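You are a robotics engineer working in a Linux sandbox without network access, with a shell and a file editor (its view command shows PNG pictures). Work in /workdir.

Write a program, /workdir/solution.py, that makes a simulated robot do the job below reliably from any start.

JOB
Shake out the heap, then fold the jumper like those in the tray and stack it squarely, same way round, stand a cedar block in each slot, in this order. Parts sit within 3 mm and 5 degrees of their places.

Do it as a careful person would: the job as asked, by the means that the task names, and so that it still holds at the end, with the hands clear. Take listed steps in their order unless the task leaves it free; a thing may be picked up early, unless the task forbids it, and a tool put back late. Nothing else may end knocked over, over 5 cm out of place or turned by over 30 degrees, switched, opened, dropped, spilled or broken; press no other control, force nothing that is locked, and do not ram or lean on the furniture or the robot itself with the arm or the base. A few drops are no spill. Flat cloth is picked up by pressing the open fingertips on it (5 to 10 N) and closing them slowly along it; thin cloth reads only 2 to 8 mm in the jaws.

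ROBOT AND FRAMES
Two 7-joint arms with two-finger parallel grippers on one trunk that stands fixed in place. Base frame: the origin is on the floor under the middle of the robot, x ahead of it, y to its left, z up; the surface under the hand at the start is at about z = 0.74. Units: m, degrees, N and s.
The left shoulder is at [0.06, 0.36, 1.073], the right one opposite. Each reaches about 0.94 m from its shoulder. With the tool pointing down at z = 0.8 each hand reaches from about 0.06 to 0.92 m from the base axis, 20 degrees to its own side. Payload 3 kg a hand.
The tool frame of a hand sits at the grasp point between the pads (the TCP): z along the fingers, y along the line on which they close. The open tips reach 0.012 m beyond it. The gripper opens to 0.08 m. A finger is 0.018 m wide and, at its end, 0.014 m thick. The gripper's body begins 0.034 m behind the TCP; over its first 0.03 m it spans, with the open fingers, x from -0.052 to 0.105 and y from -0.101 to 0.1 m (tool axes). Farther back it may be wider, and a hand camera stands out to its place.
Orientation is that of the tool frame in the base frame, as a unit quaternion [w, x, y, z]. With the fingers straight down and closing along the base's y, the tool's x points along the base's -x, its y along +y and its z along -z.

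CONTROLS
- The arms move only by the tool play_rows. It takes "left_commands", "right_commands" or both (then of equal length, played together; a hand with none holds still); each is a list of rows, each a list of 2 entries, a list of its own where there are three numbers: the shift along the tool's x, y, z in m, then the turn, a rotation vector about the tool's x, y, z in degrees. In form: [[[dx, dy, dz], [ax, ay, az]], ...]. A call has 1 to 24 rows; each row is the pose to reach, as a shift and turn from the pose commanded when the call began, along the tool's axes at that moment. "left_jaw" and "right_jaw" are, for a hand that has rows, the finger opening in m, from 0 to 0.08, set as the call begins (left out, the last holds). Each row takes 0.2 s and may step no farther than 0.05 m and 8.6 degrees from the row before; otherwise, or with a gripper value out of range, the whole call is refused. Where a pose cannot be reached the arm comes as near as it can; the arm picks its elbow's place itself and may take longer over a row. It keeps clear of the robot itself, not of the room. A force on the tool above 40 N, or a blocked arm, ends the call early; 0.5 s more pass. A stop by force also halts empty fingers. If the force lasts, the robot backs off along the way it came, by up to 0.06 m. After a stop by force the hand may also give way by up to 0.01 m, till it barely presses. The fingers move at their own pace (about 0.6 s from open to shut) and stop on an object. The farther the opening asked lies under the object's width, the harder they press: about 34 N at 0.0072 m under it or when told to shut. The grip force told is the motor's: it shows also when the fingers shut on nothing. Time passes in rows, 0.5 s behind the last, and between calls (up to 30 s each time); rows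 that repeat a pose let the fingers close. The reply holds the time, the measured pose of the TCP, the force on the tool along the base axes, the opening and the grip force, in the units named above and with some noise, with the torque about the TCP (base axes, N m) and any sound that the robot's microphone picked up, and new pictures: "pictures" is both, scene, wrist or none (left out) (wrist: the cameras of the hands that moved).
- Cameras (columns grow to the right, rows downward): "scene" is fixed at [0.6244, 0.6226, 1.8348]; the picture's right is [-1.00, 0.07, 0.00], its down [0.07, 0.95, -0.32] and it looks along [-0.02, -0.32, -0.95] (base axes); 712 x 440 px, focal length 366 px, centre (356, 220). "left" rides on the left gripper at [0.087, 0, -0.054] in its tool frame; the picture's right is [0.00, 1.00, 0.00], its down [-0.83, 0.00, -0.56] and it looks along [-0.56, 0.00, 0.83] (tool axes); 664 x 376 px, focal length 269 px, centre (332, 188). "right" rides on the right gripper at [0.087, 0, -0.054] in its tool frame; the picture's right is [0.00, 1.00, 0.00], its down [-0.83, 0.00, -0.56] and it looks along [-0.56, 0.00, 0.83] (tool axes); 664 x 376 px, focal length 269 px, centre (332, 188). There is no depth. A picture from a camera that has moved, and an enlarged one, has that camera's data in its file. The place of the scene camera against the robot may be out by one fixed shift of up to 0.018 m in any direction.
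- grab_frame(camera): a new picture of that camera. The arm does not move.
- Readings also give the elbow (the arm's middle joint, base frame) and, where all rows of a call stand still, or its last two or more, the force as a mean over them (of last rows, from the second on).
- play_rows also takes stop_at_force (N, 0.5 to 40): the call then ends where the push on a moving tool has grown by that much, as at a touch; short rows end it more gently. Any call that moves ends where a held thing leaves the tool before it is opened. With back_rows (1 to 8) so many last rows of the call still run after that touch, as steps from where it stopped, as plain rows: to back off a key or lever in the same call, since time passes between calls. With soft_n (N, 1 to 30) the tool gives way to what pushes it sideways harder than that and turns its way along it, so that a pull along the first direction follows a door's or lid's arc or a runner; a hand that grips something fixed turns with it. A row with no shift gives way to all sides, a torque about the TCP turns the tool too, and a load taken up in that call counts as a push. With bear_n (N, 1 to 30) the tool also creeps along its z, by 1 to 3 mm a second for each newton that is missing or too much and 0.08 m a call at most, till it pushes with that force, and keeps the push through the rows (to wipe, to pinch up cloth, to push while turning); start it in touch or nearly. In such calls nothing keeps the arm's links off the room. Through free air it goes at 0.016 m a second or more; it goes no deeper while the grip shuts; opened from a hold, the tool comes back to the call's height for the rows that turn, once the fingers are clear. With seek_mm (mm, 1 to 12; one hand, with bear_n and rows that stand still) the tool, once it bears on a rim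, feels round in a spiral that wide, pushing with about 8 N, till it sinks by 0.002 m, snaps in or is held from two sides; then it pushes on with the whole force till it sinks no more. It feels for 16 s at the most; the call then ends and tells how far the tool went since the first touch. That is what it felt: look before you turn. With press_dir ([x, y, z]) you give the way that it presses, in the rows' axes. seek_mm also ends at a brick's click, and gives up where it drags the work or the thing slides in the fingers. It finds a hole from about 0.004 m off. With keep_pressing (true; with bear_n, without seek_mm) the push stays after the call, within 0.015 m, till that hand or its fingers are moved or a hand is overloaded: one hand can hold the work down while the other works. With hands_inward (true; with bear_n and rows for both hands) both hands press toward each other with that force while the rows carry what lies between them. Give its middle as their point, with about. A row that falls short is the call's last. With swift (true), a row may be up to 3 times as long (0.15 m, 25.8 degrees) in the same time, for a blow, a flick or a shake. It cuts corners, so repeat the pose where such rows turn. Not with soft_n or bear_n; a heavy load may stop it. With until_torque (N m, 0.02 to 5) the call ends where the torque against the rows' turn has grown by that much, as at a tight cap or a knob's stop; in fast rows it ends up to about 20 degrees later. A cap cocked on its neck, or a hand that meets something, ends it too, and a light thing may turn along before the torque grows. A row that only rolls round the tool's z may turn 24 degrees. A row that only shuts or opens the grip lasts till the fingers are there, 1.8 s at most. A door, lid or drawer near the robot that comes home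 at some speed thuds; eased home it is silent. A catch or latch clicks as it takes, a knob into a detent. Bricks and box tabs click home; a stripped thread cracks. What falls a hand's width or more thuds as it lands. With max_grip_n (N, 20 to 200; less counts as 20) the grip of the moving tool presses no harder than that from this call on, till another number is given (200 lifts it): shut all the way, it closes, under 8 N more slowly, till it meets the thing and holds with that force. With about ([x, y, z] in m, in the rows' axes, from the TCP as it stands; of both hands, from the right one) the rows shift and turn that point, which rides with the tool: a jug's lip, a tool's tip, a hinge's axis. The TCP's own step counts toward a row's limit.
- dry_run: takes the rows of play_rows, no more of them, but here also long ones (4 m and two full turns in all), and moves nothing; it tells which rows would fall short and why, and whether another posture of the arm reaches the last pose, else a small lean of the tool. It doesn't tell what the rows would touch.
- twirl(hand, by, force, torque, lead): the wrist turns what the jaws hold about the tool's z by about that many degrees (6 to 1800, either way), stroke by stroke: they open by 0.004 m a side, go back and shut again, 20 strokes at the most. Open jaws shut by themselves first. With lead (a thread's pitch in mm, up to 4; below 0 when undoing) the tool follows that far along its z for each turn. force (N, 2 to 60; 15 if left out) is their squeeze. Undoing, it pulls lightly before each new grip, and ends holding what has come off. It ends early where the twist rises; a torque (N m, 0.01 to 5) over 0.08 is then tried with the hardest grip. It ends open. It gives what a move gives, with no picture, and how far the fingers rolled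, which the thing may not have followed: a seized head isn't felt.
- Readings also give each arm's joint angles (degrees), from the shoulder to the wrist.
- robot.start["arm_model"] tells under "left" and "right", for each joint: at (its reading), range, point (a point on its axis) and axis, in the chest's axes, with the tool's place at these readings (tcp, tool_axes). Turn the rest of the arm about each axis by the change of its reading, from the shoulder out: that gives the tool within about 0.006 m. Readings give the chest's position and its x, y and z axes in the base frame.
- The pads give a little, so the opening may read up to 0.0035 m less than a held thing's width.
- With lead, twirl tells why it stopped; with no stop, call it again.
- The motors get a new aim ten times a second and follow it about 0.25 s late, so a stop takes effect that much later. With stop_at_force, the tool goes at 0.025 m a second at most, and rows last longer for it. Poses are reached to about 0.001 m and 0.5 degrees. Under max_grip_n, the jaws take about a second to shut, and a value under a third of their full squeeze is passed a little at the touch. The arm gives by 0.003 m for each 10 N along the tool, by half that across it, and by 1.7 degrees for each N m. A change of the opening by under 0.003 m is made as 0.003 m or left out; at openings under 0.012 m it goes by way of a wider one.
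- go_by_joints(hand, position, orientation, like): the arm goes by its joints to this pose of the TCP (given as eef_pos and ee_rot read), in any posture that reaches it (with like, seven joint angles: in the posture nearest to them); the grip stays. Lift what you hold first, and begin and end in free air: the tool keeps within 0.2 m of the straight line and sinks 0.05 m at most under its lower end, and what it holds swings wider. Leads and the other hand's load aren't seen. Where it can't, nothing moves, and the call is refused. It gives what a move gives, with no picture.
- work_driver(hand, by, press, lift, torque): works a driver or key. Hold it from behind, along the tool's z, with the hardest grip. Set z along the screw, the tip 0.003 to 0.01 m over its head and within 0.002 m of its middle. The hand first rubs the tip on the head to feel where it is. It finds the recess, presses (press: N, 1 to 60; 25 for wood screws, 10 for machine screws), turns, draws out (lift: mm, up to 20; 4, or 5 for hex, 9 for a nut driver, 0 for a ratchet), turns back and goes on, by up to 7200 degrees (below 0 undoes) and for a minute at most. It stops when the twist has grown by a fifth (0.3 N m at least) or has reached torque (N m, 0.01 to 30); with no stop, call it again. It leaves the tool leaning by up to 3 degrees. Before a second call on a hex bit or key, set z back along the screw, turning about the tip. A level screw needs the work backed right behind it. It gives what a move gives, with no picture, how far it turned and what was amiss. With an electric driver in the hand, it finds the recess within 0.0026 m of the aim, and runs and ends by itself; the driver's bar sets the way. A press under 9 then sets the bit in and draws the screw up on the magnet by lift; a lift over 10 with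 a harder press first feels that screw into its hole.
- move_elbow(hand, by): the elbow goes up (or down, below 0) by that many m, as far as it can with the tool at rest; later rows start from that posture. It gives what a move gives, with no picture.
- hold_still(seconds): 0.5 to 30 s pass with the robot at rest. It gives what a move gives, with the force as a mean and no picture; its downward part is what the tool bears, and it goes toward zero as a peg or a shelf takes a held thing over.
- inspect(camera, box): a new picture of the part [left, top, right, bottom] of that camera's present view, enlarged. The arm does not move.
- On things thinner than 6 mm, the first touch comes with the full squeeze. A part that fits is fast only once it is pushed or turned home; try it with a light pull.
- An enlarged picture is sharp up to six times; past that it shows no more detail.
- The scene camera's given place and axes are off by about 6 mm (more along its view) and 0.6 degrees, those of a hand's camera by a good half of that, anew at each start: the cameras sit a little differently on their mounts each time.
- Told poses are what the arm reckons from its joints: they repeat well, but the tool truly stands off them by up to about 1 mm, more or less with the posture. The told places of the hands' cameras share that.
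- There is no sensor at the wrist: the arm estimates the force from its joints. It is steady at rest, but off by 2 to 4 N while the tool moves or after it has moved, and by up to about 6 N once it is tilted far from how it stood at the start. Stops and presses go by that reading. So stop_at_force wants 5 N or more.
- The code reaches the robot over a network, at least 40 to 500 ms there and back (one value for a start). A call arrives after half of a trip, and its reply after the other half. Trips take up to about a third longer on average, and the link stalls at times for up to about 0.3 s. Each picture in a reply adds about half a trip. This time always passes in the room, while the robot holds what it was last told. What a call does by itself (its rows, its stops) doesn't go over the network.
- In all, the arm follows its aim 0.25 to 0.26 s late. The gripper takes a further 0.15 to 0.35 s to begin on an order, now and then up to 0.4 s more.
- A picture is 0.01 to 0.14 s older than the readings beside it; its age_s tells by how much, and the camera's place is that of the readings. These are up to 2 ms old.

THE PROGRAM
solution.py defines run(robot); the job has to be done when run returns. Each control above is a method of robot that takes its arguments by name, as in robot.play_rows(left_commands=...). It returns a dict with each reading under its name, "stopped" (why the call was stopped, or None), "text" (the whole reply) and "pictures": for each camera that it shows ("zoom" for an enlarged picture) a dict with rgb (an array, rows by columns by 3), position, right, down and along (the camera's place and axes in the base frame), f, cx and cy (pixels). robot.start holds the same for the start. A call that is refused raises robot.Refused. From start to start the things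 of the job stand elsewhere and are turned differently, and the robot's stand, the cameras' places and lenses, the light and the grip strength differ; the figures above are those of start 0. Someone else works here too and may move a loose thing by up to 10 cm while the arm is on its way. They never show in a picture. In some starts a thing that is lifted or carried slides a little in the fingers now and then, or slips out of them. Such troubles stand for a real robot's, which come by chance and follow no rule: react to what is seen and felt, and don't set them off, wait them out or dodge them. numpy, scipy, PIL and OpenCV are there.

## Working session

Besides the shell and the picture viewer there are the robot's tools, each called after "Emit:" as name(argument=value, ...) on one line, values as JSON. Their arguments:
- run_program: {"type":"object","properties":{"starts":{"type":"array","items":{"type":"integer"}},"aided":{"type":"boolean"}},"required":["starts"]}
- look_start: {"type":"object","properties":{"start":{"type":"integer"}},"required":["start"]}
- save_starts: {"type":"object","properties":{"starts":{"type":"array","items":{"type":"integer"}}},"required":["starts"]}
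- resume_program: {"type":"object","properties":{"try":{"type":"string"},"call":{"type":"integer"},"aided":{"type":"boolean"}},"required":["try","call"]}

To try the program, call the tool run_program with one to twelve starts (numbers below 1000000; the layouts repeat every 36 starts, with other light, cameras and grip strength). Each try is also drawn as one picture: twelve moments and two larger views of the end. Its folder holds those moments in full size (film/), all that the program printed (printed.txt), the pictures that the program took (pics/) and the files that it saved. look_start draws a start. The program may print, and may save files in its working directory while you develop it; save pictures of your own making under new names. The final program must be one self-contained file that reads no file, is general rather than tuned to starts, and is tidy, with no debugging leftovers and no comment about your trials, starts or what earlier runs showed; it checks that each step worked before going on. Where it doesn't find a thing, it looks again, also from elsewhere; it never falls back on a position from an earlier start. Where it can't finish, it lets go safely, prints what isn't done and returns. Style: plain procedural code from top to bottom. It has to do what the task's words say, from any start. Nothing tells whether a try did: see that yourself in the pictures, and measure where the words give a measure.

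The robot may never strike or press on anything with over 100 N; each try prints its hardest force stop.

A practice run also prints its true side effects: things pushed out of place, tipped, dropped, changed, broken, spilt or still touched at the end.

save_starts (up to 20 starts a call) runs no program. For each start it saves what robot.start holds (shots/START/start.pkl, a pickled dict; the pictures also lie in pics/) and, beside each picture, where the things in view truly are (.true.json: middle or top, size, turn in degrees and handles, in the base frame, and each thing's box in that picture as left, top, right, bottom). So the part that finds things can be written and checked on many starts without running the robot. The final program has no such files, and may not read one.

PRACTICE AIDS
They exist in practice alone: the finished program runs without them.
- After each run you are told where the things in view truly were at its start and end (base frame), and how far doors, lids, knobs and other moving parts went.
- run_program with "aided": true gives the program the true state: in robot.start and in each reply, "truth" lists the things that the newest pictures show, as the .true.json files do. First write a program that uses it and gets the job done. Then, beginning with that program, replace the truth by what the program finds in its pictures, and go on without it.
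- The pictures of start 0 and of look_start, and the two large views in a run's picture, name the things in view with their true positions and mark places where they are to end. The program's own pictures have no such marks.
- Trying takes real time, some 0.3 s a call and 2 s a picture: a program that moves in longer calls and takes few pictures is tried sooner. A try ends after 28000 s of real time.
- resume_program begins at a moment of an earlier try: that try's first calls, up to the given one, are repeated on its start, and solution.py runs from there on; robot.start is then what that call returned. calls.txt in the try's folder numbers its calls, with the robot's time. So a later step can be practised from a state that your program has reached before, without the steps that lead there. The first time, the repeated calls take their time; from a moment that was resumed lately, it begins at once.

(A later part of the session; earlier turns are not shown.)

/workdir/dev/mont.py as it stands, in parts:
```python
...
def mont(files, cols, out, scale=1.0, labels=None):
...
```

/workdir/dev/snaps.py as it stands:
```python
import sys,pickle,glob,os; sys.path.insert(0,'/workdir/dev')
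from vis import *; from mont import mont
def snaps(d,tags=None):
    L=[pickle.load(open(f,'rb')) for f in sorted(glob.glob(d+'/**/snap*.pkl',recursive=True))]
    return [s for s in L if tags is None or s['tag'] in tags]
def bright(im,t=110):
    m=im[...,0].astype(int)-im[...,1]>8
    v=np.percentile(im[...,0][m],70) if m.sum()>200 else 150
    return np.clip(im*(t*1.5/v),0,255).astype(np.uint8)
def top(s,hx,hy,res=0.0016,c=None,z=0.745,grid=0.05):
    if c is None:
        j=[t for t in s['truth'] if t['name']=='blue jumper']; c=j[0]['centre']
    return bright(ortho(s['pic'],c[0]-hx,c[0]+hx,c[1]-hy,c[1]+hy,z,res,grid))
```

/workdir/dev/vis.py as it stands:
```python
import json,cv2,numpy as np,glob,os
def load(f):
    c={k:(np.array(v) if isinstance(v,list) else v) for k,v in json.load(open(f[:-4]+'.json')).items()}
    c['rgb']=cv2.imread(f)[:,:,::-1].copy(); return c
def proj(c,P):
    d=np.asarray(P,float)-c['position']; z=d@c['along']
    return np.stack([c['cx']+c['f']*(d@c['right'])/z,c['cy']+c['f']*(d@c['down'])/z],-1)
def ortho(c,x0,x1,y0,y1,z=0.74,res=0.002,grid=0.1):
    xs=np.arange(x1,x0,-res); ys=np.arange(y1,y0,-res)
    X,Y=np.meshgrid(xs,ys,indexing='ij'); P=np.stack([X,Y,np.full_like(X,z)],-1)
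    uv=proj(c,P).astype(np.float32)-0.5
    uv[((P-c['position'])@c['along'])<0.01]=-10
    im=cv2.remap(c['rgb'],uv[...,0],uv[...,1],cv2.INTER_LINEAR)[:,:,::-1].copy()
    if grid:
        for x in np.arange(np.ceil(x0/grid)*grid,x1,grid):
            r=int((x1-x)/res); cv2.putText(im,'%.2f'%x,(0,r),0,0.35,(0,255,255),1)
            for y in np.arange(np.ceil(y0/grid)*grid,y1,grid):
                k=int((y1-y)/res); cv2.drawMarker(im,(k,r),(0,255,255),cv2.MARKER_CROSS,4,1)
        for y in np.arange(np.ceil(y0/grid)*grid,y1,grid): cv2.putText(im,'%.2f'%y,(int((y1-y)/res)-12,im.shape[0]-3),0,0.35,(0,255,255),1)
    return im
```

View /workdir/view/a.png

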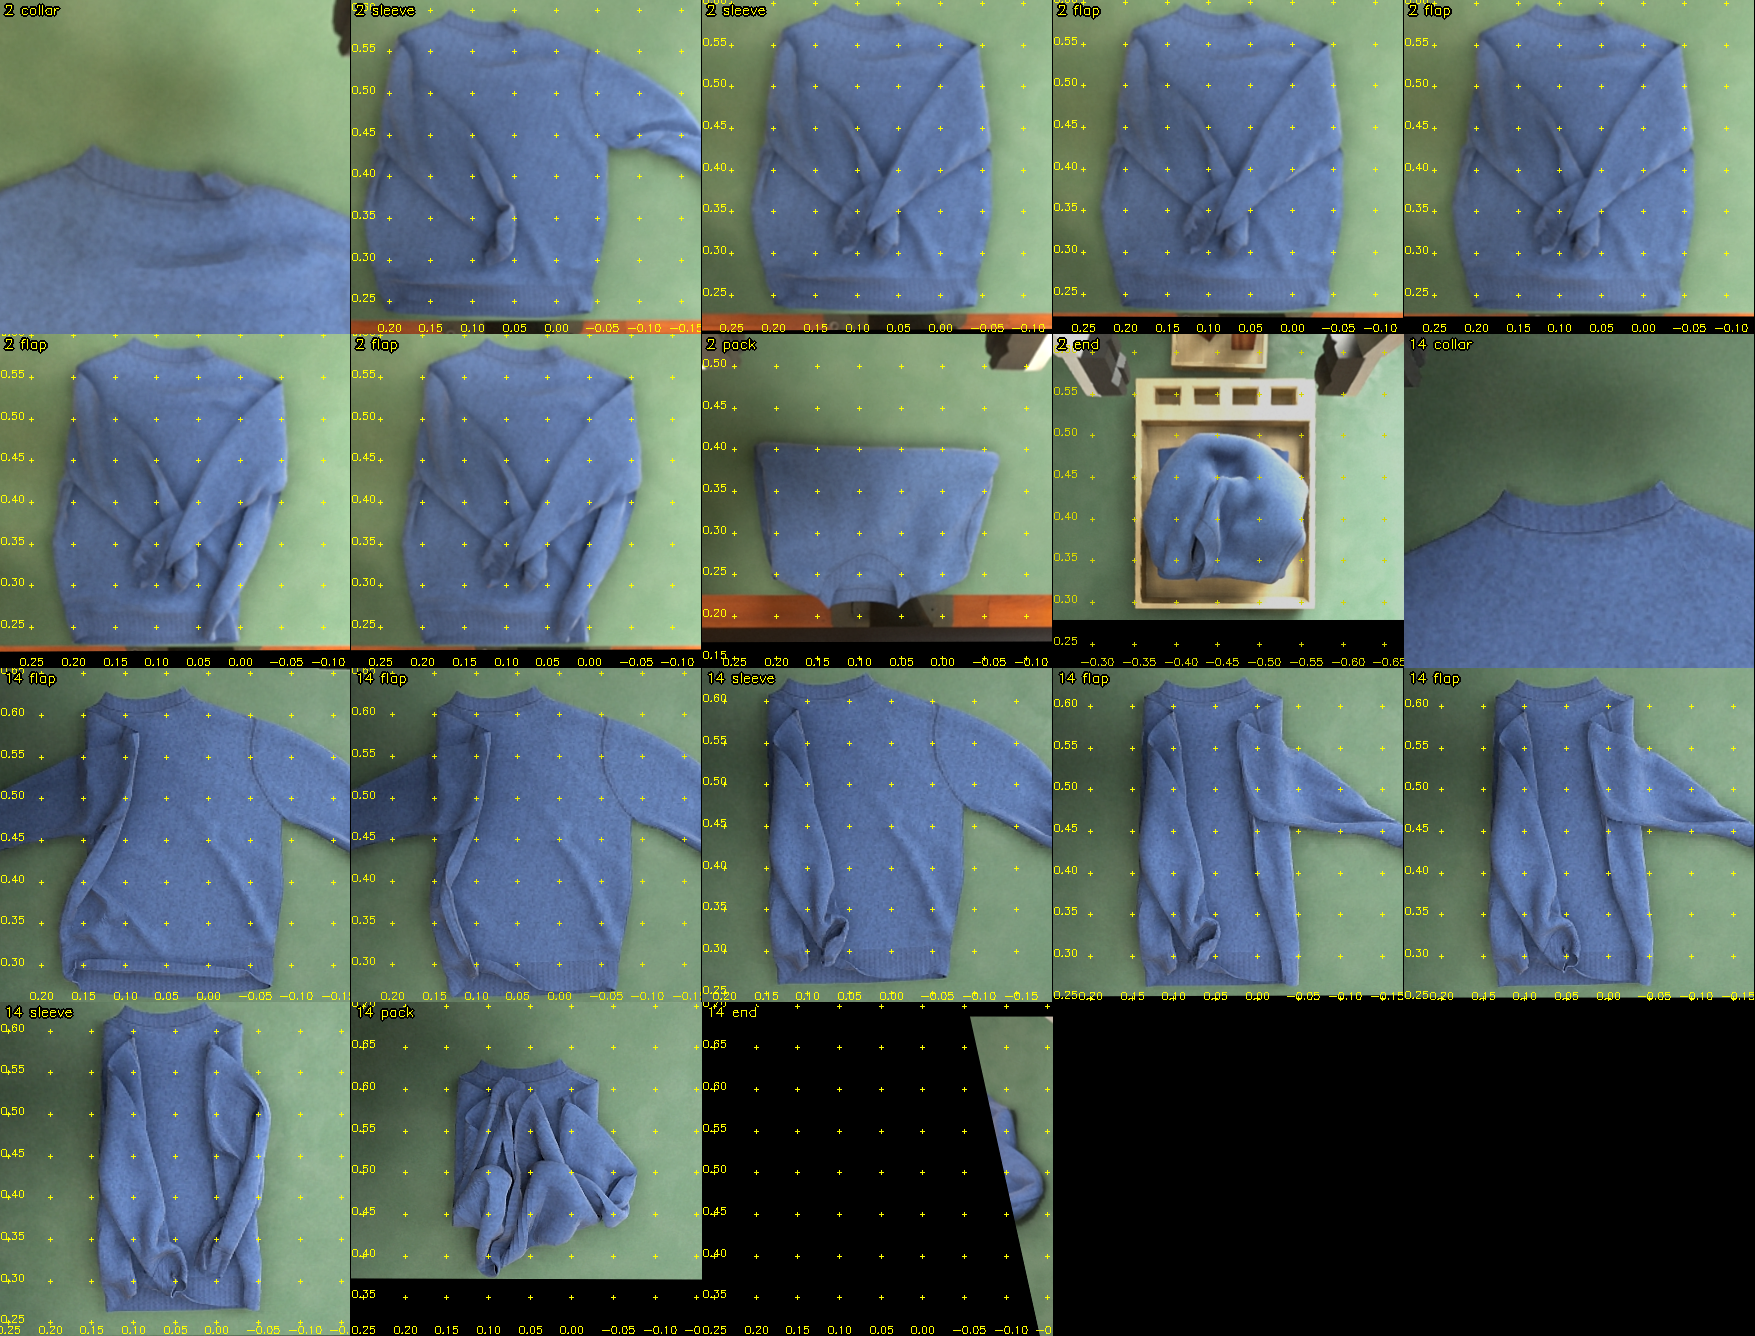

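```bash
cd /workdir; for s in 8 6 3 20; do grep -E "view (F|A)" runs/006_start$s/log.txt | cut -c1-230; done; cat runs/006_start6/calls.txt | tail -6 | tr '\n' ';'; python3 - <<'E'
import sys; sys.path.insert(0,'dev')
from snaps import *
ims=[];lab=[]
for s in [27,35]:
    for k in snaps(f'runs/006_start{s}',['F2','sleeve','flap','pack']):
        im=top(k,0.24,0.27,0.0016,grid=0.05,z=0.81 if k['tag']=='end' else 0.748)
        ims.append(im); lab.append(f"{s} {k['tag']}")
for s in [2,31]:
    for k in snaps(f'runs/006_start{s}',['hang']):
        ims.append(bright(k['pic']['rgb'][::-1,::-1,::-1].copy())[:300,160:500].copy()); lab.append(f"{s} {k['tag']}")
mont(ims,5,'view/a.png',1,lab)
E
```

```text
  49.8 view A None l:[0.5934, 0.0618, 1.2087] F[0.4, 0.2, 1.0] w0.08 r:[0.3286, -0.5607, 1.1] F[1.1, 0.4, 0.1] w0.0401
  72.6 view F None l:[0.2763, 0.1299, 0.8889] F[1.1, 0.5, -0.3] w0.08 r:[0.2228, -0.1659, 0.9043] F[0.1, 0.9, -0.3] w0.0296
  47.7 view A None l:[0.5941, 0.061, 1.2072] F[-1.4, 0.1, -0.1] w0.08 r:[0.3309, -0.5597, 1.1] F[0.1, 0.7, -0.1] w0.0401
  67.7 view F None l:[0.2056, 0.1774, 0.795] F[1.1, 0.6, 0.1] w0.08 r:[0.2022, -0.0711, 0.8724] F[0.5, 0.4, 2.4] w0.0299
  52.4 view A None l:[0.6088, 0.1608, 1.2062] F[-0.6, -0.6, 2.7] w0.08 r:[0.3301, -0.5597, 1.0994] F[-0.1, 1.0, -1.3] w0.0398
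  75.0 view F None l:[0.299, 0.2747, 0.8331] F[-1.4, 0.1, 1.9] w0.08 r:[0.2826, 0.0608, 0.8466] F[-2.3, -1.3, -3.5] w0.0296
  44.6 view A None l:[0.3221, 0.3806, 0.8047] F[0.5, -0.4, 0.0] w0.0799 r:[0.3234, -0.2582, 0.7976] F[-2.6, 1.1, -0.9] w0.0405
  64.9 view F None l:[0.511, 0.0592, 1.2038] F[-0.4, -0.3, -0.6] w0.0799 r:[0.3285, -0.5603, 1.1011] F[-1.7, 1.8, -1.9] w0.0302
19 59.3 s play_rows;20 63.5 s play_rows;21 64.9 s play_rows;22 66.2 s play_rows;23 67.7 s play_rows;24 71.3 s play_rows;
```

View /workdir/view/a.png

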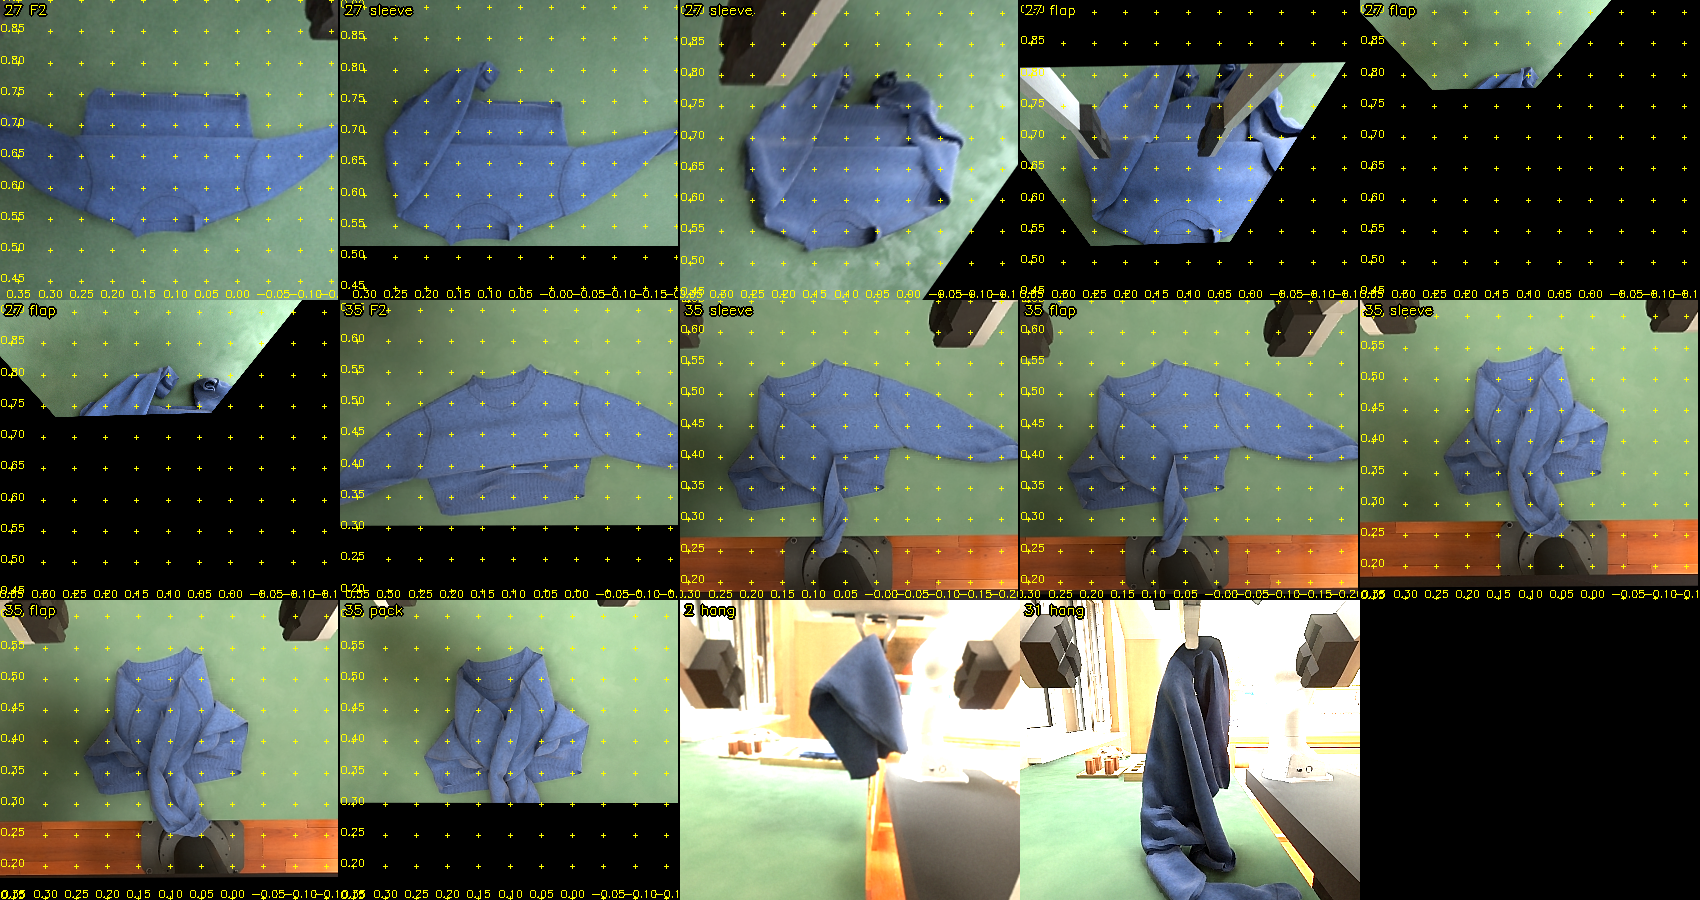

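```bash
cd /workdir; ls; ls dev src runs; cat src/core.py
```

```text
dev
pics
runs
shots
solution.py
src
start0
tmp
view
dev:
build.py
exp3.py
exp_common.py
fake.py
lib0.py
mont.py
snaps.py
vis.py

runs:
003_start3
004_start3
005_start2
005_start3
005_start7
005_start8
006_start10
006_start14
006_start2
006_start20
006_start27
006_start3
006_start31
006_start35
006_start4
006_start6
006_start8
006_start9

src:
core.py
import cv2
import numpy as np
from scipy import ndimage
from scipy.optimize import least_squares, minimize
from scipy.spatial.transform import Rotation

HANDS = ("left", "right")
SIDE = {"left": 1.0, "right": -1.0}
SHOULDER = {"left": np.array([0.06, 0.36, 1.073]), "right": np.array([0.06, -0.36, 1.073])}
ARM_SPAN = 0.695                        # shoulder to wrist, a little short of straight
TABLE = 0.74
TIP = 0.012                             # fingertips beyond the TCP
CAMERA_ON_HAND = np.array([0.087, 0.0, -0.054])
FINGERS_DOWN = np.diag([-1.0, 1.0, -1.0])

STATE = {}                              # the robot, its last reply and what has been measured


class Trouble(Exception):
    """A step did not work."""


# ---------------------------------------------------------------- poses
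# A pose is [x, y, z, yaw, lean x, lean y]. Yaw is the way the hand's camera faces; the jaws
# close across it. The lean points where the fingers point, its length is the tilt in degrees.

def unit(v):
    v = np.asarray(v, float)
    return v / max(np.linalg.norm(v), 1e-9)


def heading(degrees):
    return np.array([np.cos(np.radians(degrees)), np.sin(np.radians(degrees))])


def bearing(v):
    return float(np.degrees(np.arctan2(v[1], v[0])))


def across(v):
    return np.array([-v[1], v[0]])


def wrap(angle, period=360.0):
    return (angle + period / 2) % period - period / 2


def make_pose(xy, z, yaw=0.0, lean=(0.0, 0.0)):
    return np.array([xy[0], xy[1], z, yaw, lean[0], lean[1]], float)


def shifted(pose, dx=0.0, dy=0.0, dz=0.0):
    return pose + np.array([dx, dy, dz, 0.0, 0.0, 0.0])


def at_height(pose, z):
    return shifted(pose, dz=z - pose[2])


def rotation(pose):
    lean = Rotation.from_rotvec([pose[5], -pose[4], 0.0], degrees=True)
    return (lean * Rotation.from_euler("z", pose[3], degrees=True)).as_matrix() @ FINGERS_DOWN


def reading(hand, name):
    return np.array(STATE["reply"][hand + "_" + name], float)


def tool_axes(hand):
    w, x, y, z = reading(hand, "ee_rot")
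    return Rotation.from_quat([x, y, z, w]).as_matrix()


def pose_of(hand):
    axes = tool_axes(hand)
    lean = unit(axes[:2, 2]) * np.degrees(np.arccos(np.clip(-axes[2, 2], -1, 1)))
    upright = Rotation.from_rotvec([-lean[1], lean[0], 0.0], degrees=True).as_matrix() @ axes
    last = STATE["yaw"][hand]
    position = reading(hand, "eef_pos")
    return make_pose(position, position[2], last + wrap(bearing(-upright[:2, 0]) - last), lean)


def stretch(hand, pose):
    """How far the wrist is from the shoulder with the tool at this pose."""
    fingers = rotation(pose)[:, 2]
    flange = pose[:3] - 0.207 * fingers - SHOULDER[hand]
    along = flange @ fingers
    return float(np.hypot(along, np.linalg.norm(flange - along * fingers) - 0.088))


def within_reach(hand, pose, way=None):
    """The pose, leaned outward (or along a given way) as far as the arm needs to get there."""
    outward = unit(pose[:2] - SHOULDER[hand][:2])
    way = outward if way is None else unit(way) * np.sign(way @ outward + 1e-9)
    for tilt in range(0, 80, 2):
        leaned = pose + np.r_[0, 0, 0, 0, way * tilt]
        if stretch(hand, leaned) <= ARM_SPAN:
            return leaned
    raise Trouble("the %s hand cannot reach %s" % (hand, np.round(pose[:3], 2)))


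def wrist_room(hand, xy, yaw):
    """Degrees left before the wrist's last joint meets its stop."""
    middle = bearing(np.asarray(xy[:2]) - SHOULDER[hand][:2]) - 45.0 * SIDE[hand]
    return 164.0 - abs(yaw - middle)


def jaw_yaw(hand, xy, closing, near=None):
    """A yaw at which the jaws close along this line, as near as may be to a preferred yaw."""
    near = STATE["yaw"][hand] if near is None else near
    options = [wrap(bearing(closing) - 90.0, 180.0) + 180.0 * k for k in (-1, 0, 1)]
    return min((y for y in options if wrist_room(hand, xy, y) > 25), key=lambda y: abs(y - near))


# ---------------------------------------------------------------- moving

def take(reply):
    STATE["reply"] = reply
    return reply


def play(paths, jaw=None, **options):
    """Plays lists of poses, one a row; a pose of None keeps the hand where it is told to be."""
    count = max(len(path) for path in paths.values())
    for first in range(0, count, 24):
        call = dict(options)
        if first + 24 < count:
            call.pop("pictures", None)
        for hand, path in paths.items():
            part = (list(path) + [path[-1]] * count)[first:min(first + 24, count)]
            origin, axes = reading(hand, "eef_pos"), tool_axes(hand)
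            call[hand + "_commands"] = [
                [[0.0] * 3, [0.0] * 3] if pose is None else
                [(axes.T @ (pose[:3] - origin)).tolist(),
                 Rotation.from_matrix(axes.T @ rotation(pose)).as_rotvec(degrees=True).tolist()]
                for pose in part]
            if part[-1] is not None:
                STATE["yaw"][hand] = part[-1][3]
            if jaw and hand in jaw and first == 0:
                call[hand + "_jaw"] = float(jaw[hand])
        reply = take(STATE["robot"].play_rows(**call))
        if reply["stopped"]:
            break
    return reply


def rows_between(a, b, step, turn):
    angle = np.degrees(Rotation.from_matrix(rotation(a).T @ rotation(b)).magnitude())
    angle = max(angle, np.linalg.norm(b[3:] - a[3:]))
    return max(np.linalg.norm(b[:3] - a[:3]) / step, angle / turn, 1e-6)


def move(goals, step=0.045, turn=7.5, hold=0, jaw=None, **options):
    """Takes each hand through its list of poses, at an even pace and in step with the other."""
    goals = {h: list(np.atleast_2d(g)) for h, g in goals.items()}
    legs = max(len(g) for g in goals.values())
    ways = {h: np.array([pose_of(h)] + g + [g[-1]] * (legs - len(g))) for h, g in goals.items()}
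    paths = {h: [] for h in goals}
    for k in range(legs):
        rows = int(np.ceil(max(rows_between(w[k], w[k + 1], step, turn) for w in ways.values())))
        for hand, way in ways.items():
            paths[hand] += [way[k] + (way[k + 1] - way[k]) * (i + 1) / rows for i in range(rows)]
    return play({h: p + [p[-1]] * hold for h, p in paths.items()}, jaw, **options)


def set_jaws(jaw, rows=1, **options):
    return play({hand: [None] * rows for hand in jaw}, jaw, **options)


def rest_pose(hand):
    return make_pose((0.33, 0.56 * SIDE[hand]), 1.1)


# ---------------------------------------------------------------- looking

def project(picture, points):
    d = np.asarray(points, float) - picture["position"]
    depth = np.maximum(d @ picture["along"], 1e-3)
    return np.stack([picture["cx"] + picture["f"] * (d @ picture["right"]) / depth,
                     picture["cy"] + picture["f"] * (d @ picture["down"]) / depth], -1)


def sample(picture, image, points):
    """What an image of this picture's size holds at these points in the room; 0 outside it."""
    uv = (project(picture, points) - 0.5).astype(np.float32)
    return cv2.remap(image, uv[..., 0], uv[..., 1], cv2.INTER_LINEAR)


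def grid(centre, half, z, cell):
    xs = centre[0] + np.arange(-half[0], half[0], cell)
    ys = centre[1] + np.arange(-half[1], half[1], cell)
    x, y = np.meshgrid(xs, ys, indexing="ij")
    return np.stack([x, y, np.full_like(x, z)], -1)


def blueness(rgb):
    r, g, b = np.moveaxis(np.log(cv2.GaussianBlur(rgb.astype(np.float32), (0, 0), 0.8) + 3.0), -1, 0)
    return np.minimum(b - g, 0.5 * (b - r))


def view_pose(hand, xy, height, yaw=0.0):
    """A pose from which the hand's camera sees this place from above, clear of the fingers."""
    for pitch in range(-24, 30, 2):
        pose = make_pose((0, 0), 0, yaw, heading(yaw) * pitch)
        back = heading(yaw) * height * np.tan(np.radians(pitch + 24))
        pose[:3] = np.r_[np.asarray(xy[:2]) - back, TABLE + height] - rotation(pose) @ CAMERA_ON_HAND
        if stretch(hand, pose) <= ARM_SPAN:
            return pose
    raise Trouble("the %s hand cannot look at %s" % (hand, np.round(xy, 2)))
```

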